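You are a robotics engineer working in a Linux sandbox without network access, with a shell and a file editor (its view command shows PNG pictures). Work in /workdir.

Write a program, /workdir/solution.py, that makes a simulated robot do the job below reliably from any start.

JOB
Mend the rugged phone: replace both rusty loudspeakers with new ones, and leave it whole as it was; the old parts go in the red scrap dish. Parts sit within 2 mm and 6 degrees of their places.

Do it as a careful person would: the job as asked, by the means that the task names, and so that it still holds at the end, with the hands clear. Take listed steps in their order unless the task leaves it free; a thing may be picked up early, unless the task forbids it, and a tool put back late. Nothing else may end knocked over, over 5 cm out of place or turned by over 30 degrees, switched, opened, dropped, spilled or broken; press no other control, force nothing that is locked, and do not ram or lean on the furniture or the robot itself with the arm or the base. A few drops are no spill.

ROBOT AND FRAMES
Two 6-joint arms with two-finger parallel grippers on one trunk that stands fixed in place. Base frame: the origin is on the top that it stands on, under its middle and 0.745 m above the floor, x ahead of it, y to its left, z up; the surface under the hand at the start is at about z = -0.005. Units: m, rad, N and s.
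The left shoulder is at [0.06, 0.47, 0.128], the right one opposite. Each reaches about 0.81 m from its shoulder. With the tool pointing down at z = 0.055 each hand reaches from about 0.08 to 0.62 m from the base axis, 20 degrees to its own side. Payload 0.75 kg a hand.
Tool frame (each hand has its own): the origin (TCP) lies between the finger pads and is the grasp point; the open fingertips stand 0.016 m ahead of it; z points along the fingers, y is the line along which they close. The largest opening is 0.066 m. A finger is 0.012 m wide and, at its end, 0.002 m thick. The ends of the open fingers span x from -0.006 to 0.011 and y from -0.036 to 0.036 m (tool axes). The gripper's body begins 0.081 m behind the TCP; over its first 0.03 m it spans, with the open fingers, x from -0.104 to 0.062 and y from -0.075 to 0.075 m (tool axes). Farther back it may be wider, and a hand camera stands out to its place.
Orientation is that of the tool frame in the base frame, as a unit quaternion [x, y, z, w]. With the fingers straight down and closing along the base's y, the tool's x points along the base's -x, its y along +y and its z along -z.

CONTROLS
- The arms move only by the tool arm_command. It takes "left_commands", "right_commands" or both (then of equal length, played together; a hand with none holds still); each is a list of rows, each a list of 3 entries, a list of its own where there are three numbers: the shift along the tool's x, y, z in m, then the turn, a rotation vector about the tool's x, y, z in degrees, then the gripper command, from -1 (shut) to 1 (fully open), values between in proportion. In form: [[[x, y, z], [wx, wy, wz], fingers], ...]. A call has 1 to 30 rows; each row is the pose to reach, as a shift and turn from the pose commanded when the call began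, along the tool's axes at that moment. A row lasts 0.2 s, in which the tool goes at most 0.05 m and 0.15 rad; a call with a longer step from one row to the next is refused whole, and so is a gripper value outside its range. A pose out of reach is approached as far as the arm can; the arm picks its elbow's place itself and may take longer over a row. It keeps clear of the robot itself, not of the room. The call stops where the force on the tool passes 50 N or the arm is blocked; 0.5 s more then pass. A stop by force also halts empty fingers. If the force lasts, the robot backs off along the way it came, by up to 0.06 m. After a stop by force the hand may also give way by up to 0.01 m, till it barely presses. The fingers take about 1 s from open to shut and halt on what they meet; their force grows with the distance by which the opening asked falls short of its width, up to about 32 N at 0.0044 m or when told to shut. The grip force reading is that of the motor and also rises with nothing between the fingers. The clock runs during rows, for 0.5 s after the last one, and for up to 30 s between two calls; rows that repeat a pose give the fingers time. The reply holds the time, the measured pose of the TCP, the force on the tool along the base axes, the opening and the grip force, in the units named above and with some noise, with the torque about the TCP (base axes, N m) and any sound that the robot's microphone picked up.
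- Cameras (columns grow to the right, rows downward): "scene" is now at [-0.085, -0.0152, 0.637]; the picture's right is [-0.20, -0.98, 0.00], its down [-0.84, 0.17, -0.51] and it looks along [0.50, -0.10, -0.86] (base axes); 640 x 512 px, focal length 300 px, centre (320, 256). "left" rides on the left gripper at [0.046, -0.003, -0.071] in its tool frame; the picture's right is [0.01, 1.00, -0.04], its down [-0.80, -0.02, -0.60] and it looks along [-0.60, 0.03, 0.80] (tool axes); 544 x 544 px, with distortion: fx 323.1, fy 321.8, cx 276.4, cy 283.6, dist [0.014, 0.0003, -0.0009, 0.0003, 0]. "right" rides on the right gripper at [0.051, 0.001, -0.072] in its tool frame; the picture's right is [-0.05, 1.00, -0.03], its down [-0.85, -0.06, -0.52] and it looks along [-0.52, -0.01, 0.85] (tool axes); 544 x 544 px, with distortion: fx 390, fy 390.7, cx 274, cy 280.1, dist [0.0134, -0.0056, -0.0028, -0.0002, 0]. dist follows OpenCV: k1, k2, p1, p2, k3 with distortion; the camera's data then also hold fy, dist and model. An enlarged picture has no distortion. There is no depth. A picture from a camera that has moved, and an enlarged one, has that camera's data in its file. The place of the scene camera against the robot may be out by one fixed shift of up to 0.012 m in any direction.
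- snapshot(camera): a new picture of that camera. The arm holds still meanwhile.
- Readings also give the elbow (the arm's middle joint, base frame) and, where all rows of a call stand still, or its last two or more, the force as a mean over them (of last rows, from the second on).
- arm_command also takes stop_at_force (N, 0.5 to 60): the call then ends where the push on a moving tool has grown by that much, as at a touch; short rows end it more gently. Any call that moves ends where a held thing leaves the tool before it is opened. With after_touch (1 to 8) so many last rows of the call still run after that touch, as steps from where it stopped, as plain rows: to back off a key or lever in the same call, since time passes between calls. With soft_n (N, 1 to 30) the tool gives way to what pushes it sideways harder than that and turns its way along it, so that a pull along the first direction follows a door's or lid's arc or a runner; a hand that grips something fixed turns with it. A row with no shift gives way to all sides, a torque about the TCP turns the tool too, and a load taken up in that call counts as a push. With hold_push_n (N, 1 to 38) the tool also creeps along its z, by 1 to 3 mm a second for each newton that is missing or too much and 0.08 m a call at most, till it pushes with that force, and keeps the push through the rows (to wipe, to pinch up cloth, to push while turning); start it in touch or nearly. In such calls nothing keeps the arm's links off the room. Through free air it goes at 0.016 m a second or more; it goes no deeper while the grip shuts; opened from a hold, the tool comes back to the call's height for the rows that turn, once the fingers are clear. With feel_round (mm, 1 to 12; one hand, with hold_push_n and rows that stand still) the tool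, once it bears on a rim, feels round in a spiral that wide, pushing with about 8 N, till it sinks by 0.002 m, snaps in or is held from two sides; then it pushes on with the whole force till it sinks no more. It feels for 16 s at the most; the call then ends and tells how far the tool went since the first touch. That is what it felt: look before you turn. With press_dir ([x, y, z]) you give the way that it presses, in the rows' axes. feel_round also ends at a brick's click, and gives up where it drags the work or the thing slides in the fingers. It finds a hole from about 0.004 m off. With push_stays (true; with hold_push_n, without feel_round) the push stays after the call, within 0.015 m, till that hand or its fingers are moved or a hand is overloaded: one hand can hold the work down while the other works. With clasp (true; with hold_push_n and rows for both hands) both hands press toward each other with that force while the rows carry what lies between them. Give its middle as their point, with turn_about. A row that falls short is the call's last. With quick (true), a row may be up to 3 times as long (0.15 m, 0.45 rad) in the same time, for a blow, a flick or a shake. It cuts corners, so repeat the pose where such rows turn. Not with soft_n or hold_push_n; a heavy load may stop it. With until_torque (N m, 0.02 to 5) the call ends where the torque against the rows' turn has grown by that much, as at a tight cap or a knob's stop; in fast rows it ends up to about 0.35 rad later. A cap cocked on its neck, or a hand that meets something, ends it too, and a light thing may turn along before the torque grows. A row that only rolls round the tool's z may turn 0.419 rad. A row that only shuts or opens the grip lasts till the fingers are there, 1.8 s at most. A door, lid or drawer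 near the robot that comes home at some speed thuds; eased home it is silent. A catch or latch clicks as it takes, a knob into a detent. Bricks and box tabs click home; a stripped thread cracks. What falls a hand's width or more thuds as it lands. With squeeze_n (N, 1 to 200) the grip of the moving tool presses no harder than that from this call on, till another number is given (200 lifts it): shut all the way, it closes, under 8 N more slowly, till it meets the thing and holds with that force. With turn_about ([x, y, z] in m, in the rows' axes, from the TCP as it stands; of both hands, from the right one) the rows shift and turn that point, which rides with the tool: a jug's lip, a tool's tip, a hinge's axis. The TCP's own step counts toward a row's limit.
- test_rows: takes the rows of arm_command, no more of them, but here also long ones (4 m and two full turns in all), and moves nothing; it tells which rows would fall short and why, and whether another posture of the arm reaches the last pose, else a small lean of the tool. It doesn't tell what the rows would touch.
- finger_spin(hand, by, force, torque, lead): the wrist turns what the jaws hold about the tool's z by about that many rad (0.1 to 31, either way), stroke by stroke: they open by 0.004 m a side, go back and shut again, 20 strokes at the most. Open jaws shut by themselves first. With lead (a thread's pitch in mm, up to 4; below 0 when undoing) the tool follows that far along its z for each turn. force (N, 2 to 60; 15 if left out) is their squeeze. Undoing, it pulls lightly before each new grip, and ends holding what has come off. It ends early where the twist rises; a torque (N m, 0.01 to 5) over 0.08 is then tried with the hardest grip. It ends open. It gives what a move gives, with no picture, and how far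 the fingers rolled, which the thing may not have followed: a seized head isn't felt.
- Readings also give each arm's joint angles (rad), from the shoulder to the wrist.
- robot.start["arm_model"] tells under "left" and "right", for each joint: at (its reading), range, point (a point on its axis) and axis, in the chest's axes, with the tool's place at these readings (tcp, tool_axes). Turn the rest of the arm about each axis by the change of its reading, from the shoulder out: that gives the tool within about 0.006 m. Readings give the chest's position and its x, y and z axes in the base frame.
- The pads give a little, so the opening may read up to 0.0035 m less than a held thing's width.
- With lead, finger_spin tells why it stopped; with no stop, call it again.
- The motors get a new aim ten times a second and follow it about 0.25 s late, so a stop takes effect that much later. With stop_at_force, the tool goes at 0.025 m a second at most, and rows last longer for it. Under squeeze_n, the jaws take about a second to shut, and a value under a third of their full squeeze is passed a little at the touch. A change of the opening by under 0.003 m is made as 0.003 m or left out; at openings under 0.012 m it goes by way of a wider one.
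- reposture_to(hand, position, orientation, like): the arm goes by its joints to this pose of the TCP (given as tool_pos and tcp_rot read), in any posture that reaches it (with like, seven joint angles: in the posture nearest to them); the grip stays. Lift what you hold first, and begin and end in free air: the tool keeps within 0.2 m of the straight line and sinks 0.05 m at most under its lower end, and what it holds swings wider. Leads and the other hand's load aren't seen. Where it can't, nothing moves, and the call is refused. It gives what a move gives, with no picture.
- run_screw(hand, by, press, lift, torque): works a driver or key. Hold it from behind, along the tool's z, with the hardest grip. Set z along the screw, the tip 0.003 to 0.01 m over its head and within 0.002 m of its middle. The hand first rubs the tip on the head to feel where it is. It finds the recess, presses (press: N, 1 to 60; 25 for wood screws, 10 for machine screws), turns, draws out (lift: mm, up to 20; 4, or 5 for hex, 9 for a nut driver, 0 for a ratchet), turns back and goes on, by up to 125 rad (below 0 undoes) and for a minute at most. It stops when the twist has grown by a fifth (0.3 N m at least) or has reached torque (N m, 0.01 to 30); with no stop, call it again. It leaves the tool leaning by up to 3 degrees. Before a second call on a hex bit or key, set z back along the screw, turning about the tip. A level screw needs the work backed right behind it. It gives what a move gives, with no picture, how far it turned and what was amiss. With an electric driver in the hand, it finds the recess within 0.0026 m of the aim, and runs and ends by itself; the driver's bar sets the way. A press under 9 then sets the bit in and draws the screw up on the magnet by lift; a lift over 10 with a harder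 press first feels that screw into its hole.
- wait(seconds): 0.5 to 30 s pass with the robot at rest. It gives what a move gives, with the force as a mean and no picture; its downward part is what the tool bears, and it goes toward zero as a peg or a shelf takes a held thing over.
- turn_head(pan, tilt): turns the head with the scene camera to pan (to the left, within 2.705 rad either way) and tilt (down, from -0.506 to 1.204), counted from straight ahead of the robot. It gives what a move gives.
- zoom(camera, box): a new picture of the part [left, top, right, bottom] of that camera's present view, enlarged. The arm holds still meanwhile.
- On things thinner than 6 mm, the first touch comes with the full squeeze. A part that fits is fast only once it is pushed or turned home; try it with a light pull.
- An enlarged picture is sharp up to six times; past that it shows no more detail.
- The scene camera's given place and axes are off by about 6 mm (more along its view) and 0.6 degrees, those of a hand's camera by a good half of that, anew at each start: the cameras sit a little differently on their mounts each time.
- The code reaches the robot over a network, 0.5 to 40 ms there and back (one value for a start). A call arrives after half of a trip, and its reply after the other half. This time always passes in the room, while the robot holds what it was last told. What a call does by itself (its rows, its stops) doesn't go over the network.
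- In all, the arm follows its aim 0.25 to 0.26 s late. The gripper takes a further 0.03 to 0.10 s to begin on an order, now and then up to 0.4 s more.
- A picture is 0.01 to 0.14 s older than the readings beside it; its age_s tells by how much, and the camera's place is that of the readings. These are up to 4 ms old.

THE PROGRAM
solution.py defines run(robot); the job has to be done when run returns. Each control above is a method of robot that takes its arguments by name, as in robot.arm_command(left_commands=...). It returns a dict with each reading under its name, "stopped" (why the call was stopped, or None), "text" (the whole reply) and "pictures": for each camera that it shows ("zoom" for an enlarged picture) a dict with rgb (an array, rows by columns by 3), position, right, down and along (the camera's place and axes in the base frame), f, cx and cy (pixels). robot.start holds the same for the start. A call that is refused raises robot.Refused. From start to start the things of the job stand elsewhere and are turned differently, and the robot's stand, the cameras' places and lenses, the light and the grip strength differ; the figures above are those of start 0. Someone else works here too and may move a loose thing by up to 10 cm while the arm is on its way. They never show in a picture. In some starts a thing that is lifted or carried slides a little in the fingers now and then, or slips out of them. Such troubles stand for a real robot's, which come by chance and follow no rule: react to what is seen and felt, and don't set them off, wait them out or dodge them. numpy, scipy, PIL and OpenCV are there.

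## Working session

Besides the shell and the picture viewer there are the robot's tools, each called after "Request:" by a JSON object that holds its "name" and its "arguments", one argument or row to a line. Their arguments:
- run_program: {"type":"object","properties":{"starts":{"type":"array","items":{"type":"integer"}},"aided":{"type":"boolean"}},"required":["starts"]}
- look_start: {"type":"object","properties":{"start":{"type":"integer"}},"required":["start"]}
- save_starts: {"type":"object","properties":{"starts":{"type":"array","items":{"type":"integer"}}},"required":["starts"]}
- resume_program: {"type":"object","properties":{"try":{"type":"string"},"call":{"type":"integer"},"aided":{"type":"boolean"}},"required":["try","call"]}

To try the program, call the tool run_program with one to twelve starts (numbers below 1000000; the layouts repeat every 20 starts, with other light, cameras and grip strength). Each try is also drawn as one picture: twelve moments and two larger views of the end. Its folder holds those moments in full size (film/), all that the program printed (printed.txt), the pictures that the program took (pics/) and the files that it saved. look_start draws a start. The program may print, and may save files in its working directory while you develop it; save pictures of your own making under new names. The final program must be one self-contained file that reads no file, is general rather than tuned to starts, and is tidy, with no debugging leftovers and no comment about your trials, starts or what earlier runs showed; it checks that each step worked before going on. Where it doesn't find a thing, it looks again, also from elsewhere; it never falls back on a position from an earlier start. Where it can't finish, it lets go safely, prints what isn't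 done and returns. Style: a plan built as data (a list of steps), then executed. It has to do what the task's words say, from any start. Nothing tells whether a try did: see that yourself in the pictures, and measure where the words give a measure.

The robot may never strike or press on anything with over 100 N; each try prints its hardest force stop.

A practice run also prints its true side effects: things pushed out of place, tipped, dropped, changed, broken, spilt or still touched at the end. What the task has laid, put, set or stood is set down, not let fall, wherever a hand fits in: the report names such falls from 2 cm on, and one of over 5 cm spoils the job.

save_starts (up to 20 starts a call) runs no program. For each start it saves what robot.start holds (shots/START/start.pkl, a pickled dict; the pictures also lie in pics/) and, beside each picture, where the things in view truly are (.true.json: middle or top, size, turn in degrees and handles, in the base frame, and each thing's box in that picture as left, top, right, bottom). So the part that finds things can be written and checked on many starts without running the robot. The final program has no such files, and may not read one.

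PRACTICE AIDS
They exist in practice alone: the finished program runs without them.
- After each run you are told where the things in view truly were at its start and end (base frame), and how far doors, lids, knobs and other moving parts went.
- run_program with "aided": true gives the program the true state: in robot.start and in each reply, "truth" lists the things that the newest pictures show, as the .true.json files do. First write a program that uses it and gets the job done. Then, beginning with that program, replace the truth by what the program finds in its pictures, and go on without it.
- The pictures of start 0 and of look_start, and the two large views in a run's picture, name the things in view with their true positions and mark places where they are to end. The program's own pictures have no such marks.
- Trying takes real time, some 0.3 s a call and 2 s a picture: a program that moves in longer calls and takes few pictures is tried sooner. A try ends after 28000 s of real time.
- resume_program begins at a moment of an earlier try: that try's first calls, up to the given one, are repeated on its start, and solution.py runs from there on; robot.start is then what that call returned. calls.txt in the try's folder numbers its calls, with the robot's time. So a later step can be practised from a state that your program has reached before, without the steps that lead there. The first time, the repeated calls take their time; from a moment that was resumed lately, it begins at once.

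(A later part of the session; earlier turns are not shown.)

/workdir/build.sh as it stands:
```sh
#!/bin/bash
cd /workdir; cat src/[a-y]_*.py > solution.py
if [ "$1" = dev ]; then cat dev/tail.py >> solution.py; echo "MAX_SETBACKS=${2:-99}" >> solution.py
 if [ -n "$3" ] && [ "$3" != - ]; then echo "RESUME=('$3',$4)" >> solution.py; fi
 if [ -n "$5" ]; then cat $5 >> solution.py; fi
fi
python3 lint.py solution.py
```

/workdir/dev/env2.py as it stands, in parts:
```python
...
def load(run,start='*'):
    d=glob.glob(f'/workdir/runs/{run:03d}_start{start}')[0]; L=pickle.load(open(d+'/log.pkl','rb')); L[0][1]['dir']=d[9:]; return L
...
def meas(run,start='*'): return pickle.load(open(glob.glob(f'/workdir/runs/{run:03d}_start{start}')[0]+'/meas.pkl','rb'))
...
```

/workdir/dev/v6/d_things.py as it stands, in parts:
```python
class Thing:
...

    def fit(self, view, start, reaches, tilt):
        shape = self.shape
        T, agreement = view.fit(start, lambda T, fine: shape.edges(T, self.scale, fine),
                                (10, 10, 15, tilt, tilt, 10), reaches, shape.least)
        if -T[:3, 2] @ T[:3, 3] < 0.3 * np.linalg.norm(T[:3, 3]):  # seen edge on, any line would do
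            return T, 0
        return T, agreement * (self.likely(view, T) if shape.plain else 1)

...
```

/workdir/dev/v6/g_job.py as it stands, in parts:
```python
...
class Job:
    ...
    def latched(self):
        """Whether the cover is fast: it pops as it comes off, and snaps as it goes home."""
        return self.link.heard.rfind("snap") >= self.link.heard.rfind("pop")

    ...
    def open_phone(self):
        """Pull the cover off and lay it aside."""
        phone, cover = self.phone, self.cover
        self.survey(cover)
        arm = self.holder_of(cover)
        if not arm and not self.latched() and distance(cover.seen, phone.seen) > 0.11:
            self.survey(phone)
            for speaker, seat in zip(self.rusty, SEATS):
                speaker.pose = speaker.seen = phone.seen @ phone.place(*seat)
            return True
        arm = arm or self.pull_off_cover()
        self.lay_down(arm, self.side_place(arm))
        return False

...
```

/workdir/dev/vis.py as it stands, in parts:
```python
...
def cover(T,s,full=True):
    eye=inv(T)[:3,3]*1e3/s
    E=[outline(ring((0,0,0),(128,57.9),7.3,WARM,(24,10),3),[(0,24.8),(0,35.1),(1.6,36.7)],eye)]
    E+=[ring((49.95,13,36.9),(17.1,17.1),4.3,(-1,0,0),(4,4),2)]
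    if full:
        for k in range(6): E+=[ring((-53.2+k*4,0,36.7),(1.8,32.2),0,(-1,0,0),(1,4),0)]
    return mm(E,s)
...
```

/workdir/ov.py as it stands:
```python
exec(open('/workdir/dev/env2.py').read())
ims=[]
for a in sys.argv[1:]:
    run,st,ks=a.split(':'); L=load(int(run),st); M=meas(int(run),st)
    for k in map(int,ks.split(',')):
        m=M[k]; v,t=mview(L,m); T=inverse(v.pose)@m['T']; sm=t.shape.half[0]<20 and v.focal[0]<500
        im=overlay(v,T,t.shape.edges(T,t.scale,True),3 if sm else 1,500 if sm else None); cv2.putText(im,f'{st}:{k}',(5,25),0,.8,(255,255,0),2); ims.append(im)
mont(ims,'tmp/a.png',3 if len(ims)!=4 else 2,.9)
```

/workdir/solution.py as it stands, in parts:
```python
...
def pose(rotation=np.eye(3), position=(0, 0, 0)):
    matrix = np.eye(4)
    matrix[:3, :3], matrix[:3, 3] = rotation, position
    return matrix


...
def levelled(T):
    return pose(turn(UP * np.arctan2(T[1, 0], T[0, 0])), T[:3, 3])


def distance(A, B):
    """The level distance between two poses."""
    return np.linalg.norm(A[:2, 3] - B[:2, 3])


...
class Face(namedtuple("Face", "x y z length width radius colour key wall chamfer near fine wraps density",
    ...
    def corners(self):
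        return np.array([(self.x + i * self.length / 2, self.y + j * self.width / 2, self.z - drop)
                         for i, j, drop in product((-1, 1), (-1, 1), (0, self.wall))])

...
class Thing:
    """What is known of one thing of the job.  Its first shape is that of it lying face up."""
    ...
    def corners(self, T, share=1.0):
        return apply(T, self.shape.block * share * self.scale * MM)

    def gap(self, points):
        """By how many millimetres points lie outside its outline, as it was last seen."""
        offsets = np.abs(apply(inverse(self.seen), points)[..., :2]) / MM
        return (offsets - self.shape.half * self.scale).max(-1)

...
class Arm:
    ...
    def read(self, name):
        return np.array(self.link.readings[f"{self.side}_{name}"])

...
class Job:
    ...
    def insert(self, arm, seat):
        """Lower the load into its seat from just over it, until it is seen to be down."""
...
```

```bash
cd /workdir; ls dev/v6; W=170 ./tr 50 144 'scrap 1' | grep -v '^[0-9]* c[0-9]' | head -75
```

```text
a_head.py
b_vision.py
c_shapes.py
d_things.py
e_arm.py
f_scene.py
g_job.py
60 == scrap 1
62 m17 scene PHONE 0.96 [6.8 -11.7 20.1 0.7 0.3 0 ]
63 m18 scene DISH 0.96 [0 0 0 1.4 -4.1 0 ]
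64 m19 scene RUSTY 0.95 [7.8 -13.9 23. -0.1 1. 0.6]
65 m20 scene RUSTY 1.0 [-6.9 12.7 20.7 -0.1 -0.9 0.3]
65 - pick_up right rusty loudspeaker 0 24
67 m21 right RUSTY 0.98 [-10 17.3 4.2 -0.6 -0.3 0.5]
70 m22 right RUSTY 0.97 [0.5 -0.2 0.4 -0.1 -0.1 0.1]
72 settle 1 [0.7 0 0.9] [-0.1 0.1 0.2]
73 m23 right RUSTY 0.96 [0.1 0.1 -0.1 0 0 -0.1]
75 settle 1 [0.2 -0.2 0.6] [-0.4 0 0.4]
76 m24 right RUSTY 0.96 [0 0.1 -0.2 0.3 0.2 0.1]
77 grasp w 0.0312 of 32.3 hold [-0.1 -0.3 -0.8 -0.1 -0.2 0.4] head 0 lean 24 q [1.1 0.7 1.2 0.1 0.8 -0.2]
79 m25 right RUSTY 0.95 [-0.3 -0.3 1.8 0 0.1 -0.2]
84 m26 right RUSTY 1.0 [0 0 0 0 -0.1 0 ]
84 m27 right DISH 1.0 [22.2 -5.3 3.7 0.1 -0.7 2.3]
93 lower 41.9/3 39.3/2 37.1/2 34.8/2 32.0/3 30.7/3 29.5/3 29.2/8
96 == scrap 1
100 m28 scene PHONE 0.99 [6.8 -11.7 20.1 0.7 0.3 0 ]
101 m29 scene DISH 0.98 [-21.4 5.9 -6.9 1.2 -4.3 -2.2]
102 m30 scene RUSTY 0.95 [9.7 -13.8 22.5 -0.1 1. 0 ]
103 m31 scene RUSTY 1.0 [4. 1.3 23.9 1. 0.2 -1.8]
103 == scrap 2
105 m32 scene PHONE 0.98 [6.8 -11.7 20.1 0.7 0.3 0 ]
106 m33 scene DISH 0.96 [-1.1 0.5 -1.8 1.6 -3.9 0 ]
107 m34 scene RUSTY 0.95 [10 -14.1 23. -0.2 1.1 0.1]
108 m35 scene RUSTY 1.0 [8.3 18.5 29.2 0.8 0.2 0 ]
108 - pick_up left rusty loudspeaker 0 0
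111 m36 left RUSTY 0.7 [8.2 -16.2 5. 1. -1.3 0.4]
111 m37 left RUSTY1 0.86 [9.3 -8.5 8.1 51.5 -23.2 16.2]
111 m38 left RUSTY2 0.19 [23.8 -14.1 -17.7 -0.7 -1.6 -24.5]
114 m39 left RUSTY 0.71 [0.7 -0.4 1. 0.4 0.2 -0.5]
117 settle 2 [3.2 -0.4 4.9] [-0.6 -0.4 -0.4]
120 m40 left RUSTY 0.72 [0.2 0 -0.2 -0.2 -0.3 -0.4]
124 settle 4 [0.9 -1. 4.6] [-0.3 -0.4 -0.1]
127 m41 left RUSTY 0.91 [0.6 -0.5 -0.2 0.2 -0.4 0.3]
131 settle 4 [0 -2.7 5.8] [-0.5 -0.5 0 ]
134 m42 left RUSTY 0.93 [-0.8 -0.1 0 -0.6 0.1 -0.1]
137 settle 3 [0.1 -3.3 5.7] [-0.6 -0.7 -0.2]
140 m43 left RUSTY 0.93 [0.8 0.4 0.1 0.1 0 0.2]
140 SETBACK the hand does not come to rest at the rusty loudspeaker
142 == scrap 2
146 m44 scene PHONE 0.97 [7.1 -12.2 20.9 0.4 0.2 -0.1]
147 m45 scene DISH 0.96 [0.5 -0.3 0.9 1.4 -4.1 0.1]
148 m46 scene RUSTY 1.0 [5. -3.6 26.9 -1.5 0.6 0 ]
149 m47 scene RUSTY 1.0 [8.3 18.6 29.5 0.8 0.2 0 ]
149 - pick_up left rusty loudspeaker 180 0
152 m48 left RUSTY 0.9 [8. -15.3 -0.2 0.9 4. 0 ]
155 m49 left RUSTY 0.9 [1.3 -0.3 0.8 0.1 -0.8 -0.1]
159 settle 3 [0.5 -2.3 5.8] [ 0.4 0.6 -0.1]
162 m50 left RUSTY 0.84 [-0.3 -0.6 -0.5 0.1 0.3 0.6]
166 settle 4 [1.1 -2.1 6.2] [ 0.7 0.6 -0.1]
169 m51 left RUSTY 0.9 [0.3 -0.1 0.4 -0.4 0 -0.5]
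173 settle 4 [0.7 -2.2 5.7] [ 0.6 0.6 -0.1]
176 m52 left RUSTY 0.93 [-0.2 0.3 -0.1 0 -0.1 0.5]
180 settle 4 [0.4 -1.9 5.8] [ 0.5 0.6 -0.2]
183 m53 left RUSTY 0.86 [-0.2 -0.2 -0.1 0.4 0.1 -0.8]
183 SETBACK the hand does not come to rest at the rusty loudspeaker
185 == scrap 2
189 m54 scene PHONE 0.98 [7.1 -12.1 20.9 0.5 0.3 0 ]
190 m55 scene DISH 0.96 [0 0 -0.2 1.4 -3.9 0.1]
191 m56 scene RUSTY 1.0 [4.7 -3.6 26.4 -1.5 0.7 0.2]
192 m57 scene RUSTY 1.0 [8.4 18.9 29.8 0.9 0.3 0 ]
192 - pick_up left rusty loudspeaker 0 0
195 m58 left RUSTY 0.93 [8.1 -15.5 0.7 -0.5 -3.3 0.4]
198 m59 left RUSTY 0.93 [0.7 -0.7 0.3 -0.2 0.1 -0.3]
201 settle 2 [-0.9 1.1 -1.9] [0.5 0.3 0.3]
202 m60 left RUSTY 0.95 [0.4 0.1 0.1 -0.3 -0.3 -0.2]
203 settle 0 [0.3 0.4 -0.1] [ 0.1 0 -0.4]
204 m61 left RUSTY 0.92 [0.3 0 -0.2 0.2 0.2 0.1]
205 grasp w 0.0312 of 32.3 hold [0.7 0.2 -0.1 0.3 -0.2 -0.3] head 0 lean 0 q [ 0.9 0.3 1.8 0 1.1 -0.9]
207 m62 left RUSTY 0.97 [-0.2 0.3 0.9 0 0.1 0.2]
207 - lay_down left 
212 SETBACK DROP rusty loudspeaker left the tool [228. 34. 58.]
214 == scrap 2
```

```bash
cd /workdir && python3 ov.py 50:144:36,40,41,43,50,60 && ls -la tmp/a.png && python3 - <<'E'
import pickle,numpy as np
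L=pickle.load(open('runs/050_start144/log.pkl','rb'))
for i in list(range(110,132))+list(range(196,207)):
    c,kw,r=L[i]
    print(i,c,len(kw.get('left_commands',[])),r.get('left_tool_pos'),r.get('left_ft_force'),r.get('left_width'),[ (t.get('name'),t.get('middle'),t.get('turn')) for t in (r.get('truth') or []) if isinstance(t,dict) and 'rusty' in t.get('name','')])
E
```

```text
-rw-r--r-- 1 agent agent 1110205 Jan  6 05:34 tmp/a.png
110 arm_command 22 [0.3413, 0.1657, 0.098] [-4.4, 4.4, -0.7] 0.0655 [('rusty loudspeaker', None, None), ('rusty loudspeaker', None, None)]
111 snapshot 0 None None None [('rusty loudspeaker', None, None), ('rusty loudspeaker', None, None)]
112 arm_command 1 [0.3422, 0.1656, 0.0981] [-3.6, 5.6, -1.8] 0.0426 [('rusty loudspeaker', None, None), ('rusty loudspeaker', None, None)]
113 arm_command 4 [0.323, 0.1499, 0.0784] [0.6, -1.0, 1.2] 0.0426 [('rusty loudspeaker', None, None), ('rusty loudspeaker', None, None)]
114 snapshot 0 None None None [('rusty loudspeaker', None, None), ('rusty loudspeaker', None, None)]
115 arm_command 4 [0.3222, 0.1503, 0.0672] [0.4, 0.4, 6.1] 0.0426 [('rusty loudspeaker', None, None), ('rusty loudspeaker', None, None)]
116 arm_command 1 [0.322, 0.1503, 0.0668] [1.2, -1.7, 10.5] 0.0426 [('rusty loudspeaker', None, None), ('rusty loudspeaker', None, None)]
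117 arm_command 1 [0.322, 0.1505, 0.0666] [2.5, -0.9, 18.7] 0.0428 [('rusty loudspeaker', None, None), ('rusty loudspeaker', None, None)]
118 arm_command 2 [0.3214, 0.1512, 0.0669] [0.6, -1.2, 2.8] 0.0428 [('rusty loudspeaker', None, None), ('rusty loudspeaker', None, None)]
119 arm_command 2 [0.3214, 0.1523, 0.0686] [-0.4, 0.1, -3.9] 0.0426 [('rusty loudspeaker', None, None), ('rusty loudspeaker', None, None)]
120 snapshot 0 None None None [('rusty loudspeaker', None, None), ('rusty loudspeaker', None, None)]
121 arm_command 1 [0.3201, 0.1505, 0.0671] [-0.6, -1.2, 4.0] 0.0426 [('rusty loudspeaker', None, None), ('rusty loudspeaker', None, None)]
122 arm_command 1 [0.3201, 0.1502, 0.0666] [2.1, -1.7, 10.0] 0.0426 [('rusty loudspeaker', None, None), ('rusty loudspeaker', None, None)]
123 arm_command 1 [0.3199, 0.1501, 0.0663] [0.9, -0.4, 12.8] 0.0428 [('rusty loudspeaker', None, None), ('rusty loudspeaker', None, None)]
124 arm_command 1 [0.3197, 0.1499, 0.0662] [0.6, -0.5, 18.2] 0.0428 [('rusty loudspeaker', None, None), ('rusty loudspeaker', None, None)]
125 arm_command 2 [0.3183, 0.1508, 0.0663] [-0.7, 0.1, 2.3] 0.0426 [('rusty loudspeaker', None, None), ('rusty loudspeaker', None, None)]
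126 arm_command 2 [0.3177, 0.1515, 0.0697] [0.5, -1.2, -2.5] 0.0426 [('rusty loudspeaker', None, None), ('rusty loudspeaker', None, None)]
127 snapshot 0 None None None [('rusty loudspeaker', None, None), ('rusty loudspeaker', None, None)]
128 arm_command 1 [0.3188, 0.1492, 0.0676] [0.6, -0.7, 10.5] 0.0428 [('rusty loudspeaker', None, None), ('rusty loudspeaker', None, None)]
129 arm_command 1 [0.3187, 0.149, 0.0673] [-0.4, -1.0, 13.2] 0.0429 [('rusty loudspeaker', None, None), ('rusty loudspeaker', None, None)]
130 arm_command 1 [0.3187, 0.1486, 0.0673] [-1.6, 1.6, 15.7] 0.0428 [('rusty loudspeaker', None, None), ('rusty loudspeaker', None, None)]
131 arm_command 1 [0.3181, 0.148, 0.0672] [-2.7, 0.3, 19.2] 0.0428 [('rusty loudspeaker', None, None), ('rusty loudspeaker', None, None)]
196 arm_command 1 [0.3366, 0.1644, 0.0974] [-3.5, 5.0, -0.8] 0.0426 [('rusty loudspeaker', None, None), ('rusty loudspeaker', None, None)]
197 arm_command 4 [0.3213, 0.1512, 0.0772] [1.2, -1.2, 2.8] 0.0426 [('rusty loudspeaker', None, None), ('rusty loudspeaker', None, None)]
198 snapshot 0 None None None [('rusty loudspeaker', None, None), ('rusty loudspeaker', None, None)]
199 arm_command 4 [0.3213, 0.1501, 0.0662] [1.6, -1.7, 6.8] 0.0426 [('rusty loudspeaker', None, None), ('rusty loudspeaker', None, None)]
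200 arm_command 1 [0.3209, 0.1502, 0.0659] [-0.3, 1.1, 10.1] 0.0424 [('rusty loudspeaker', None, None), ('rusty loudspeaker', None, None)]
201 arm_command 1 [0.3181, 0.1521, 0.0596] [0.2, -1.5, 2.2] 0.0426 [('rusty loudspeaker', None, None), ('rusty loudspeaker', None, None)]
202 snapshot 0 None None None [('rusty loudspeaker', None, None), ('rusty loudspeaker', None, None)]
203 arm_command 2 [0.3194, 0.1511, 0.0535] [0.4, -1.5, 2.1] 0.0426 [('rusty loudspeaker', None, None), ('rusty loudspeaker', None, None)]
204 snapshot 0 None None None [('rusty loudspeaker', None, None), ('rusty loudspeaker', None, None)]
205 arm_command 1 [0.3191, 0.1511, 0.0526] [0.3, 0.0, 3.9] 0.0312 [('rusty loudspeaker', None, None), ('rusty loudspeaker', None, None)]
206 arm_command 6 [0.3181, 0.1516, 0.0617] [0.1, -0.4, -3.5] 0.0312 [('rusty loudspeaker', None, None), ('rusty loudspeaker', None, None)]
```

View /workdir/tmp/a.png

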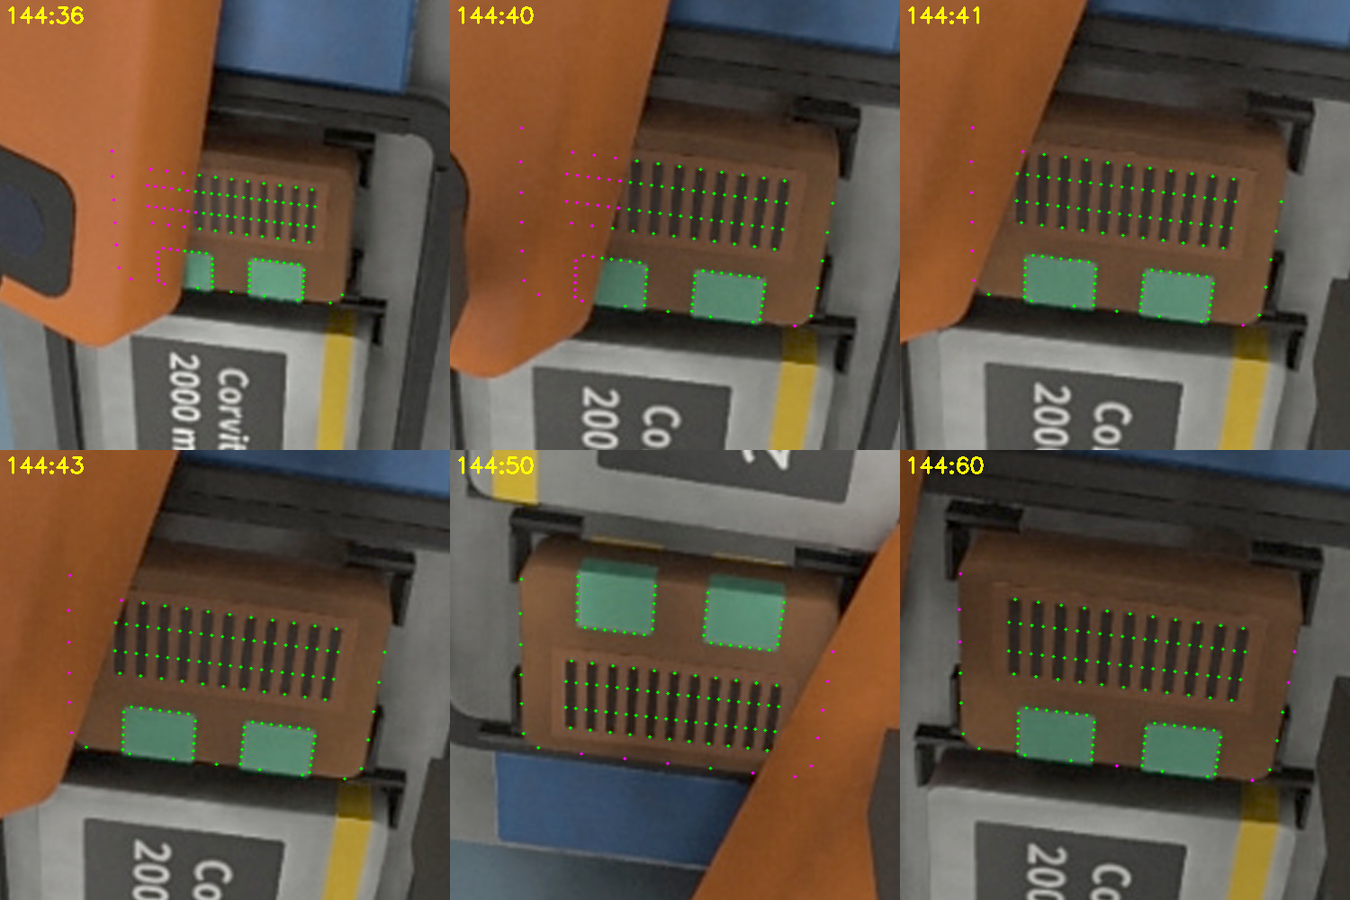

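```bash
cd /workdir && ./build.sh && cat > tmp/gap.py <<'E'
import pickle,glob,numpy as np,sys
sys.path.insert(0,'/workdir')
import solution as S
for d in sorted(glob.glob('runs/04[589]_*')+glob.glob('runs/050_*')):
    M=pickle.load(open(d+'/meas.pkl','rb'))
    k=next(i for i,m in enumerate(M) if m['shape']=='PHONE')
    c=[m for m in M[:k] if m['shape']=='COVER'][-1]; p=M[k]
    def ground(m,l):
        eye=m['cam'][:3,3];T=m['T'];r=(l*1e-3-eye[2])/(T[2,3]-eye[2]);return S.levelled(S.pose(T[:3,:3],eye+r*(T[:3,3]-eye)))
    ph,co=S.Thing('p',S.PHONE),S.Thing('c',S.COVER);ph.scale=co.scale=p['scale']
    ph.seen,co.seen=ground(p,0),ground(c,2)
    print(d[5:],round(S.distance(ph.seen,co.seen)*1e3),round(min(ph.gap(co.corners(co.seen,s)).min() for s in (1,.5))),end=' | ')
E
python3 tmp/gap.py
```

```text
045_start108 259 104 | 045_start109 302 130 | 045_start110 292 86 | 045_start111 415 219 | 045_start112 364 165 | 045_start113 327 159 | 045_start114 372 224 | 045_start115 295 140 | 045_start116 364 212 | 045_start117 333 173 | 045_start118 332 160 | 045_start119 345 191 | 048_start120 317 155 | 048_start121 223 59 | 048_start122 335 159 | 048_start123 187 53 | 048_start124 366 186 | 048_start125 305 122 | 048_start126 269 108 | 048_start127 369 208 | 048_start128 270 115 | 048_start129 320 151 | 048_start130 299 104 | 048_start131 435 285 | 049_start115 296 141 | 049_start118 333 160 | 049_start123 186 51 | 049_start127 370 208 | 049_start131 434 284 | 049_start132 361 163 | 049_start133 324 135 | 049_start134 201 36 | 050_start135 281 126 | 050_start136 350 200 | 050_start137 351 185 | 050_start138 331 158 | 050_start139 351 196 | 050_start140 310 148 | 050_start141 204 39 | 050_start142 288 116 | 050_start143 333 145 | 050_start144 118 -41 | 
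```

```bash
cd /workdir && python3 - <<'E'
p='src/g_job.py'; s=open(p).read()
old="""        if not arm and not self.latched() and distance(cover.seen, phone.seen) > 0.11:
"""
new="""        if not arm and not self.latched() and cover.clear_of(phone):
"""
if old in s: open(p,'w').write(s.replace(old,new))
p='src/d_things.py'; s=open(p).read()
old="""    def fit(self, view, start, reaches, tilt):
"""
new="""    def clear_of(self, other):
        return all(other.gap(self.corners(self.seen, share)).min() > 10 for share in (0, 0.5, 1))

"""+old
if 'def clear_of' not in s: open(p,'w').write(s.replace(old,new))
E
grep -n clear_of src/*; ./build.sh; awk 'length>110' solution.py; python3 lint.py solution.py x; grep -n -E "open\(|pickle|truth|import |print\(" solution.py; wc solution.py; cd /tmp/sm && python3 /workdir/tmp/smoke.py | tail -2; cd /workdir
```

```text
src/d_things.py:37:    def clear_of(self, other):
src/g_job.py:274:        if not arm and not self.latched() and cover.clear_of(phone):
9:from collections import namedtuple
10:from copy import copy
11:from itertools import product
13:import cv2
14:import numpy as np
15:from scipy.spatial.transform import Rotation
1485:        print(f"Setback: {setback}.")
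1510:            print("Not done: " + "; ".join(entry[0] for entry in plan[number:]) + ".")
1512:    print("The phone is mended.")
 1512  9056 74370 solution.pyreached first call
```

```bash
cd /workdir && grep -n "#" solution.py | grep -v -- "-----" | sed 's/^\([0-9]*\):.*#/\1 #/'
```

```text
80 # An edge is a row of a point, its tangent, its outward direction and a key:
81 # the mix of red, green and blue that is greater inside the edge than outside.
87 # the ways in which a thing may be tilted
88 # the share of agreeing edges from which a thing counts as seen
89 # pixels searched in the rounds of a fit
128 # the pixels by which an edge may be off
238 # faint stripes keep blank areas from matching
301 # the share of its edges that must show
302 # the doubt in its tilt, in degrees for each centimetre of doubt in its place
303 # it is known only by its outline and its colour
304 # makes it stand out in a picture
305 # of its likeness, in millimetres and in cells
306 # colours to match
346 # on a loudspeaker, beside its grille
347 # on the phone, from the middle of its holder's foot
399 # as last measured, by whichever camera
400 # where the last search found it
401 # those of its x and y axes at that time
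402 # its foot over the mat, in millimetres
403 # the failed tries to pick it up, each as an arm and a heading
436 # seen edge on, any line would do
517 # the middle between the fingertips, in the tool's frame
518 # the wrist's centre, from the fingertips
520 # newtons that tell of a touch, whatever the friction in the joints
521 # rad per metre of level lever
522 # rad
523 # rad per metre of level lever
524 # N m per rad
526 # its corners, from its tip
639 # a nearly straight wrist cannot be steered
651 # the commanded pose
653 # the fingertips in the camera's frame
654 # the held thing, and whether it has shifted too far to measure
655 # the fingertips in its frame, as meant and as measured
656 # the mat's height and tilt as this arm reads them
997 # the contacts face the battery between them
1000 # leans and places on the cover that leave the other hand room
1001 # the hand's lean before and after it tips a loudspeaker over
1004 # grip: heading and lean; goal: an index
1019 # the parts' size has been felt
1029 # Finding things
1058 # the hands keep clear of where the phone stood
1119 # the leaflet stands at the back
1130 # Carrying
1241 # from its side it falls over sooner
1247 # Steps
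1322 # the fingers shut clear of the cover
1395 # the cover hides the phone
1456 # Setbacks
```

Request:
{"name": "run_program", "arguments": {
  "starts": [200,201,202,203,204,205,206,207,208,209]
}}

```text
start 200: the program ran to its end; ended at 398 s after 384 calls; force stops 0; side effects: none; picture: runs/051_start200/film.png
truly, at the start (base frame, m): clamped rugged phone middle [0.229, 0.09, 0.017], turned -114.0 degrees; new loudspeaker middle [0.225, -0.119, 0.011], turned -96.0 degrees; new loudspeaker middle [0.142, -0.109, 0.011], turned -79.0 degrees; phone back cover middle [0.229, 0.09, 0.032], turned -114.0 degrees; red scrap dish top [0.138, -0.189, 0.004], turned -99.0 degrees; rugged phone leaflet middle [0.449, 0.006, 0.125], turned -88.0 degrees; phone job board middle [0.198, 0.017, 0.001], turned -91.0 degrees; red scrap dish middle [0.138, -0.189, 0.008], turned -99.0 degrees
truly, at the end (base frame, m): clamped rugged phone middle [0.229, 0.09, 0.017], turned -114.0 degrees; phone back cover middle [0.229, 0.09, 0.032], turned -114.0 degrees; rusty loudspeaker middle [0.136, -0.206, 0.008], turned -99.0 degrees; rusty loudspeaker middle [0.144, -0.172, 0.008], turned 81.0 degrees; red scrap dish top [0.138, -0.189, 0.004], turned -99.0 degrees; lead box middle [0.068, -0.657, 0.034], turned -37.0 degrees; wrapped phone middle [0.202, -0.758, 0.003], turned -10.0 degrees; red scrap dish middle [0.138, -0.189, 0.008], turned -99.0 degrees; teal mailer left inner wall middle [0.008, -0.732, -0.004], turned to 0.0 degrees (shut 90.0, open 0.0)
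truly, parts that move: teal mailer left inner wall turns from 90 (shut) to 0 (open) degrees: 0 at the start, 0 to 0 on the way, 0 at the end; teal mailer left back ear turns from 90 (shut) to 0 (open) degrees: 0 at the start, 0 to 0 on the way, 0 at the end; teal mailer left lid wing turns from 90 (shut) to 0 (open) degrees: 0 at the start, 0 to 0 on the way, 0 at the end
The phone is mended.

start 201: the program ran to its end; ended at 497 s after 513 calls; force stops 0; side effects: none; picture: runs/051_start201/film.png
truly, at the start (base frame, m): clamped rugged phone middle [0.352, 0.023, 0.02], turned -104.0 degrees; new loudspeaker middle [0.355, -0.095, 0.016], turned 86.0 degrees; new loudspeaker middle [0.278, -0.095, 0.016], turned 95.0 degrees; phone back cover middle [0.352, 0.023, 0.035], turned -104.0 degrees; red scrap dish top [0.288, -0.189, 0.008], turned -52.0 degrees; phone job board middle [0.321, 0.05, 0.005], turned -89.0 degrees; red scrap dish middle [0.288, -0.189, 0.012], turned -52.0 degrees; rugged phone leaflet middle [0.579, 0.037, 0.124], turned -87.0 degrees
truly, at the end (base frame, m): clamped rugged phone middle [0.352, 0.023, 0.02], turned -104.0 degrees; phone back cover middle [0.352, 0.023, 0.035], turned -104.0 degrees; rusty loudspeaker middle [0.274, -0.2, 0.012], turned -141.0 degrees; rusty loudspeaker middle [0.301, -0.177, 0.012], turned 39.0 degrees; red scrap dish top [0.288, -0.189, 0.008], turned -52.0 degrees; wrapped phone middle [0.367, -0.651, 0.006], turned -22.0 degrees; lead box middle [0.114, -0.659, 0.008], turned 37.0 degrees; red scrap dish middle [0.288, -0.189, 0.012], turned -52.0 degrees; teal mailer left inner wall middle [0.154, -0.734, -0.001], turned to 0.0 degrees (shut 90.0,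 open 0.0); teal mailer left wall top middle [0.155, -0.765, -0.001], turned to 0.0 degrees (shut 90.0, open 0.0); teal mailer left back ear middle [0.238, -0.803, -0.001], turned to 0.0 degrees (shut 90.0, open 0.0); teal mailer left outer wall middle [0.155, -0.796, -0.001], turned to -0.0 degrees (shut 90.0, open 0.0); teal mailer left lid wing middle [0.326, -0.811, -0.001], turned to 0.0 degrees (shut 90.0, open 0.0); teal mailer left front ear middle [0.072, -0.804, -0.001], turned to -0.0 degrees (shut 90.0, open 0.0); phone job board middle [0.322, 0.05, 0.005], turned -89.0 degrees
truly, parts that move: teal mailer left inner wall turns from 90 (shut) to 0 (open) degrees: 0 at the start, 0 to 0 on the way, 0 at the end; teal mailer left wall top turns from 90 (shut) to 0 (open) degrees: 0 at the start, 0 to 0 on the way, 0 at the end; teal mailer left back ear turns from 90 (shut) to 0 (open) degrees: 0 at the start, 0 to 0 on the way, 0 at the end; teal mailer left outer wall turns from 90 (shut) to 0 (open) degrees: -0 at the start, -0 to -0 on the way, -0 at the end; teal mailer left lid wing turns from 90 (shut) to 0 (open) degrees: 0 at the start, 0 to 0 on the way, 0 at the end; teal mailer left front ear turns from 90 (shut) to 0 (open) degrees: -0 at the start, -0 to -0 on the way, -0 at the end
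The phone is mended.

start 202: the program ran to its end; ended at 447 s after 426 calls; force stops 0; side effects: none; picture: runs/051_start202/film.png
truly, at the start (base frame, m): clamped rugged phone middle [0.25, 0.103, 0.022], turned -88.0 degrees; new loudspeaker middle [0.319, -0.108, 0.017], turned -86.0 degrees; new loudspeaker middle [0.25, -0.119, 0.017], turned -77.0 degrees; phone back cover middle [0.25, 0.103, 0.038], turned -88.0 degrees; red scrap dish top [0.303, -0.205, 0.009], turned 104.0 degrees; phone job board middle [0.269, 0.018, 0.006], turned -81.0 degrees; rugged phone leaflet middle [0.521, 0.105, 0.122], turned -81.0 degrees; red scrap dish middle [0.303, -0.205, 0.013], turned 104.0 degrees
truly, at the end (base frame, m): clamped rugged phone middle [0.25, 0.102, 0.022], turned -88.0 degrees; phone back cover middle [0.25, 0.102, 0.038], turned -87.0 degrees; rusty loudspeaker middle [0.291, -0.209, 0.014], turned -166.0 degrees; rusty loudspeaker middle [0.319, -0.199, 0.014], turned 14.0 degrees; red scrap dish top [0.303, -0.205, 0.009], turned 104.0 degrees; lead box middle [0.165, -0.688, 0.01], turned 38.0 degrees; wrapped phone middle [0.346, -0.717, 0.008], turned 4.0 degrees; red scrap dish middle [0.303, -0.205, 0.013], turned 104.0 degrees; teal mailer left inner wall middle [0.181, -0.766, 0.001], turned to 0.0 degrees (shut 90.0, open 0.0); teal mailer left wall top middle [0.184, -0.797, 0.001], turned to 0.0 degrees (shut 90.0, open 0.0); teal mailer left back ear middle [0.271, -0.827, 0.001], turned to 0.0 degrees (shut 90.0, open 0.0); teal mailer left outer wall middle [0.187, -0.828, 0.001], turned to -0.0 degrees (shut 90.0, open 0.0); teal mailer left lid wing middle [0.358, -0.827, 0.001], turned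 to 0.0 degrees (shut 90.0, open 0.0); rugged phone leaflet middle [0.521, 0.105, 0.122], turned -81.0 degrees
truly, parts that move: teal mailer left inner wall turns from 90 (shut) to 0 (open) degrees: 0 at the start, 0 to 0 on the way, 0 at the end; teal mailer left wall top turns from 90 (shut) to 0 (open) degrees: 0 at the start, 0 to 0 on the way, 0 at the end; teal mailer left back ear turns from 90 (shut) to 0 (open) degrees: 0 at the start, 0 to 0 on the way, 0 at the end; teal mailer left outer wall turns from 90 (shut) to 0 (open) degrees: -0 at the start, -0 to -0 on the way, -0 at the end; teal mailer left lid wing turns from 90 (shut) to 0 (open) degrees: 0 at the start, 0 to 0 on the way, 0 at the end; teal mailer left front ear turns from 90 (shut) to 0 (open) degrees: -0 at the start, -0 to -0 on the way, -0 at the end
The phone is mended.

start 203: the program ran to its end; ended at 492 s after 476 calls; force stops 0; side effects: none; picture: runs/051_start203/film.png
truly, at the start (base frame, m): clamped rugged phone middle [0.259, 0.112, 0.018], turned -71.0 degrees; new loudspeaker middle [0.288, -0.026, 0.013], turned -81.0 degrees; new loudspeaker middle [0.221, -0.043, 0.013], turned -72.0 degrees; phone back cover middle [0.259, 0.112, 0.032], turned -71.0 degrees; red scrap dish top [0.269, -0.135, 0.007], turned -124.0 degrees; red scrap dish middle [0.269, -0.135, 0.011], turned -124.0 degrees; rugged phone leaflet middle [0.492, 0.094, 0.121], turned -82.0 degrees; phone job board middle [0.228, 0.093, 0.003], turned -76.0 degrees
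truly, at the end (base frame, m): clamped rugged phone middle [0.259, 0.112, 0.018], turned -71.0 degrees; phone back cover middle [0.259, 0.112, 0.032], turned -71.0 degrees; rusty loudspeaker middle [0.287, -0.145, 0.011], turned 145.0 degrees; rusty loudspeaker middle [0.255, -0.126, 0.011], turned 145.0 degrees; red scrap dish top [0.269, -0.135, 0.007], turned -124.0 degrees; lead box middle [0.211, -0.607, 0.041], turned -76.0 degrees; wrapped phone middle [0.32, -0.647, 0.006], turned 55.0 degrees; teal mailer left inner wall middle [0.179, -0.696, -0.002], turned to 0.0 degrees (shut 90.0, open 0.0); teal mailer left wall top middle [0.183, -0.726, -0.002], turned to 0.0 degrees (shut 90.0, open 0.0); teal mailer left back ear middle [0.271, -0.753, -0.002], turned to 0.0 degrees (shut 90.0, open 0.0); teal mailer left lid wing middle [0.358, -0.749, -0.002], turned to 0.0 degrees (shut 90.0, open 0.0); teal mailer left outer wall middle [0.187, -0.757, -0.002], turned to -0.0 degrees (shut 90.0, open 0.0); red scrap dish middle [0.269, -0.135, 0.011], turned -124.0 degrees; teal mailer left front ear middle [0.106, -0.776, -0.002], turned to -0.0 degrees (shut 90.0, open 0.0); phone job board middle [0.228, 0.093, 0.003], turned -76.0 degrees; teal mailer back wall middle [0.288, -0.864, -0.002], turned to -0.0 degrees (shut 90.0, open 0.0)
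truly, parts that move: teal mailer left inner wall turns from 90 (shut) to 0 (open) degrees: 0 at the start, 0 to 0 on the way, 0 at the end; teal mailer left wall top turns from 90 (shut) to 0 (open) degrees: 0 at the start, 0 to 0 on the way, 0 at the end; teal mailer left back ear turns from 90 (shut) to 0 (open) degrees: 0 at the start, 0 to 0 on the way, 0 at the end; teal mailer left outer wall turns from 90 (shut) to 0 (open) degrees: -0 at the start, -0 to -0 on the way, -0 at the end; teal mailer left lid wing turns from 90 (shut) to 0 (open) degrees: 0 at the start, 0 to 0 on the way, 0 at the end; teal mailer back wall turns from 90 (shut) to 0 (open) degrees: -0 at the start, -0 to -0 on the way, -0 at the end; teal mailer lid turns from 90 (shut) to 0 (open) degrees: -0 at the start, -0 to -0 on the way, -0 at the end; teal mailer left front ear turns from 90 (shut) to 0 (open) degrees: -0 at the start, -0 to -0 on the way, -0 at the end
The phone is mended.

start 204: the program ran to its end; ended at 453 s after 429 calls; force stops 0; side effects: none; picture: runs/051_start204/film.png
truly, at the start (base frame, m): clamped rugged phone middle [0.305, 0.106, 0.023], turned -105.0 degrees; new loudspeaker middle [0.282, -0.094, 0.018], turned -102.0 degrees; new loudspeaker middle [0.204, -0.079, 0.018], turned 94.0 degrees; phone back cover middle [0.305, 0.106, 0.039], turned -105.0 degrees; red scrap dish top [0.282, -0.206, 0.01], turned 88.0 degrees; red scrap dish middle [0.282, -0.206, 0.014], turned 88.0 degrees; rugged phone leaflet middle [0.519, 0.045, 0.125], turned -98.0 degrees; phone job board middle [0.268, 0.052, 0.006], turned -97.0 degrees
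truly, at the end (base frame, m): clamped rugged phone middle [0.305, 0.106, 0.023], turned -105.0 degrees; phone back cover middle [0.305, 0.106, 0.039], turned -105.0 degrees; rusty loudspeaker middle [0.281, -0.223, 0.014], turned -92.0 degrees; rusty loudspeaker middle [0.283, -0.191, 0.014], turned 87.0 degrees; red scrap dish top [0.282, -0.206, 0.01], turned 88.0 degrees; lead box middle [0.084, -0.623, 0.009], turned 51.0 degrees; wrapped phone middle [0.174, -0.693, 0.007], turned -10.0 degrees; red scrap dish middle [0.282, -0.206, 0.014], turned 88.0 degrees; teal mailer left inner wall middle [0.002, -0.703, 0.0], turned to 0.0 degrees (shut 90.0, open 0.0); phone job board middle [0.268, 0.052, 0.006], turned -97.0 degrees
truly, parts that move: teal mailer left inner wall turns from 90 (shut) to 0 (open) degrees: 0 at the start, 0 to 0 on the way, 0 at the end; teal mailer left back ear turns from 90 (shut) to 0 (open) degrees: 0 at the start, 0 to 0 on the way, 0 at the end; teal mailer left lid wing turns from 90 (shut) to 0 (open) degrees: 0 at the start, 0 to 0 on the way, 0 at the end
The phone is mended.

start 205: the program ran to its end; ended at 1170 s after 472 calls; force stops 0; side effects: none; picture: runs/051_start205/film.png
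truly, at the start (base frame, m): clamped rugged phone middle [0.344, 0.058, 0.018], turned -109.0 degrees; new loudspeaker middle [0.275, -0.153, 0.012], turned -111.0 degrees; new loudspeaker middle [0.207, -0.133, 0.012], turned -102.0 degrees; phone back cover middle [0.344, 0.058, 0.033], turned -109.0 degrees; red scrap dish top [0.181, -0.2, 0.005], turned -100.0 degrees; rugged phone leaflet middle [0.479, -0.221, 0.122], turned -105.0 degrees; red scrap dish middle [0.181, -0.2, 0.01], turned -100.0 degrees; phone job board middle [0.284, -0.015, 0.002], turned -106.0 degrees
truly, at the end (base frame, m): clamped rugged phone middle [0.343, 0.058, 0.018], turned -109.0 degrees; rugged phone battery middle [0.348, 0.071, 0.031], turned -109.0 degrees; new loudspeaker middle [0.275, -0.153, 0.012], turned -111.0 degrees; new loudspeaker middle [0.207, -0.133, 0.012], turned -102.0 degrees; phone back cover middle [0.334, 0.366, 0.002], turned 37.0 degrees; rusty loudspeaker middle [0.197, -0.196, 0.018], turned 171.0 degrees; rusty loudspeaker middle [0.199, -0.195, 0.01], turned 82.0 degrees; red scrap dish top [0.181, -0.2, 0.005], turned -100.0 degrees; red scrap dish middle [0.181, -0.2, 0.01], turned -100.0 degrees; rugged phone leaflet middle [0.479, -0.221, 0.122], turned -105.0 degrees
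Setback: a loudspeaker is nowhere to be seen.
Setback: a loudspeaker is nowhere to be seen.
Setback: a loudspeaker is nowhere to be seen.
Setback: a loudspeaker is nowhere to be seen.
Setback: a loudspeaker is nowhere to be seen.
Setback: a loudspeaker is nowhere to be seen.
Setback: a loudspeaker is nowhere to be seen.
Setback: a loudspeaker is nowhere to be seen.
Setback: a loudspeaker is nowhere to be seen.
Setback: a loudspeaker is nowhere to be seen.
Setback: a loudspeaker is nowhere to be seen.
Setback: a loudspeaker is nowhere to be seen.
Setback: a loudspeaker is nowhere to be seen.
Not done: put the second rusty loudspeaker in the dish; fit the first new loudspeaker; fit the second new loudspeaker; put the cover back.

start 206: the program ran to its end; ended at 504 s after 486 calls; force stops 0; side effects: none; picture: runs/051_start206/film.png
truly, at the start (base frame, m): clamped rugged phone middle [0.266, 0.159, 0.019], turned -86.0 degrees; new loudspeaker middle [0.291, -0.11, 0.014], turned -86.0 degrees; new loudspeaker middle [0.215, -0.127, 0.014], turned 172.0 degrees; phone back cover middle [0.266, 0.159, 0.034], turned -86.0 degrees; red scrap dish top [0.289, -0.197, 0.007], turned 104.0 degrees; rugged phone leaflet middle [0.514, 0.113, 0.127], turned -82.0 degrees; phone job board middle [0.239, 0.019, 0.004], turned -81.0 degrees; red scrap dish middle [0.289, -0.197, 0.011], turned 104.0 degrees
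truly, at the end (base frame, m): clamped rugged phone middle [0.266, 0.158, 0.019], turned -87.0 degrees; phone back cover middle [0.266, 0.158, 0.034], turned -87.0 degrees; rusty loudspeaker middle [0.298, -0.21, 0.011], turned -75.0 degrees; rusty loudspeaker middle [0.285, -0.181, 0.011], turned 105.0 degrees; red scrap dish top [0.289, -0.197, 0.007], turned 104.0 degrees; lead box middle [0.196, -0.688, 0.007], turned 10.0 degrees; wrapped phone middle [0.362, -0.721, 0.006], turned 6.0 degrees; red scrap dish middle [0.289, -0.197, 0.011], turned 104.0 degrees; rugged phone leaflet middle [0.514, 0.113, 0.127], turned -82.0 degrees
truly, parts that move: teal mailer left inner wall turns from 90 (shut) to 0 (open) degrees: 0 at the start, 0 to 0 on the way, 0 at the end; teal mailer left wall top turns from 90 (shut) to 0 (open) degrees: 0 at the start, 0 to 0 on the way, 0 at the end; teal mailer left back ear turns from 90 (shut) to 0 (open) degrees: 0 at the start, 0 to 0 on the way, 0 at the end; teal mailer left outer wall turns from 90 (shut) to 0 (open) degrees: -0 at the start, -0 to -0 on the way, -0 at the end; teal mailer left lid wing turns from 90 (shut) to 0 (open) degrees: 0 at the start, 0 to 0 on the way, 0 at the end; teal mailer left front ear turns from 90 (shut) to 0 (open) degrees: -0 at the start, -0 to -0 on the way, -0 at the end
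The phone is mended.

start 207: the program ran to its end; ended at 503 s after 473 calls; force stops 0; side effects: none; picture: runs/051_start207/film.png
truly, at the start (base frame, m): clamped rugged phone middle [0.357, 0.058, 0.019], turned -98.0 degrees; new loudspeaker middle [0.342, -0.122, 0.015], turned 92.0 degrees; new loudspeaker middle [0.267, -0.126, 0.015], turned 97.0 degrees; phone back cover middle [0.357, 0.058, 0.034], turned -98.0 degrees; red scrap dish top [0.32, -0.227, 0.008], turned 178.0 degrees; red scrap dish middle [0.32, -0.227, 0.012], turned 178.0 degrees; phone job board middle [0.303, 0.017, 0.004], turned -87.0 degrees; rugged phone leaflet middle [0.563, 0.072, 0.125], turned -84.0 degrees
truly, at the end (base frame, m): clamped rugged phone middle [0.356, 0.056, 0.019], turned -98.0 degrees; phone back cover middle [0.356, 0.056, 0.034], turned -98.0 degrees; rusty loudspeaker middle [0.304, -0.226, 0.011], turned 178.0 degrees; rusty loudspeaker middle [0.336, -0.225, 0.011], turned -2.0 degrees; red scrap dish top [0.32, -0.227, 0.008], turned 178.0 degrees; lead box middle [0.155, -0.671, 0.007], turned 6.0 degrees; red scrap dish middle [0.32, -0.227, 0.012], turned 178.0 degrees; wrapped phone middle [0.343, -0.748, 0.005], turned 16.0 degrees
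truly, parts that move: teal mailer left inner wall turns from 90 (shut) to 0 (open) degrees: 0 at the start, 0 to 0 on the way, 0 at the end; teal mailer left outer wall turns from 90 (shut) to 0 (open) degrees: -0 at the start, -0 to -0 on the way, -0 at the end; teal mailer left front ear turns from 90 (shut) to 0 (open) degrees: -0 at the start, -0 to -0 on the way, -0 at the end
Setback: the cover is not where it was.
The phone is mended.

start 208: the program ran to its end; ended at 481 s after 475 calls; force stops 0; side effects: none; picture: runs/051_start208/film.png
truly, at the start (base frame, m): clamped rugged phone middle [0.273, 0.105, 0.021], turned -99.0 degrees; new loudspeaker middle [0.207, -0.123, 0.016], turned -109.0 degrees; new loudspeaker middle [0.138, -0.105, 0.016], turned -100.0 degrees; phone back cover middle [0.273, 0.105, 0.036], turned -99.0 degrees; red scrap dish top [0.176, -0.195, 0.009], turned -119.0 degrees; rugged phone leaflet middle [0.455, -0.052, 0.125], turned -99.0 degrees; phone job board middle [0.21, 0.014, 0.006], turned -104.0 degrees; red scrap dish middle [0.176, -0.195, 0.013], turned -119.0 degrees
truly, at the end (base frame, m): clamped rugged phone middle [0.273, 0.105, 0.021], turned -99.0 degrees; phone back cover middle [0.273, 0.105, 0.036], turned -99.0 degrees; rusty loudspeaker middle [0.169, -0.209, 0.013], turned -120.0 degrees; rusty loudspeaker middle [0.189, -0.177, 0.013], turned 61.0 degrees; red scrap dish top [0.177, -0.195, 0.009], turned -119.0 degrees; red scrap dish middle [0.177, -0.195, 0.013], turned -119.0 degrees; wrapped phone middle [0.067, -0.722, 0.007], turned -13.0 degrees; lead box middle [-0.044, -0.659, 0.022], turned -56.0 degrees
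Setback: stopped in row 6 (left hand): the held thing left the tool; the commanded pose is now the measured one.
The phone is mended.

start 209: the program ran to its end; ended at 488 s after 475 calls; force stops 0; side effects: none; picture: runs/051_start209/film.png
truly, at the start (base frame, m): clamped rugged phone middle [0.257, 0.134, 0.014], turned -89.0 degrees; new loudspeaker middle [0.271, -0.061, 0.009], turned -87.0 degrees; new loudspeaker middle [0.205, -0.071, 0.009], turned -78.0 degrees; phone back cover middle [0.257, 0.134, 0.03], turned -89.0 degrees; red scrap dish top [0.31, -0.14, 0.002], turned -70.0 degrees; red scrap dish middle [0.31, -0.14, 0.006], turned -70.0 degrees; rugged phone leaflet middle [0.496, 0.068, 0.124], turned -89.0 degrees; phone job board middle [0.225, 0.06, -0.001], turned -82.0 degrees
truly, at the end (base frame, m): clamped rugged phone middle [0.257, 0.133, 0.014], turned -89.0 degrees; phone back cover middle [0.257, 0.133, 0.03], turned -89.0 degrees; rusty loudspeaker middle [0.295, -0.143, 0.006], turned -160.0 degrees; rusty loudspeaker middle [0.325, -0.134, 0.006], turned 20.0 degrees; red scrap dish top [0.31, -0.14, 0.002], turned -70.0 degrees; lead box middle [0.149, -0.634, 0.002], turned -34.0 degrees; wrapped phone middle [0.265, -0.681, 0.001], turned 0.0 degrees; red scrap dish middle [0.31, -0.14, 0.006], turned -70.0 degrees; phone job board middle [0.225, 0.06, -0.001], turned -82.0 degrees
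truly, parts that move: teal mailer left outer wall turns from 90 (shut) to 0 (open) degrees: -0 at the start, -0 to -0 on the way, -0 at the end; teal mailer lid turns from 90 (shut) to 0 (open) degrees: -0 at the start, -0 to -0 on the way, -0 at the end; teal mailer left inner wall turns from 90 (shut) to 0 (open) degrees: 0 at the start, 0 to 0 on the way, 0 at the end; teal mailer left lid wing turns from 90 (shut) to 0 (open) degrees: 0 at the start, 0 to 0 on the way, 0 at the end; teal mailer left back ear turns from 90 (shut) to 0 (open) degrees: 0 at the start, 0 to 0 on the way, 0 at the end
The phone is mended.
```

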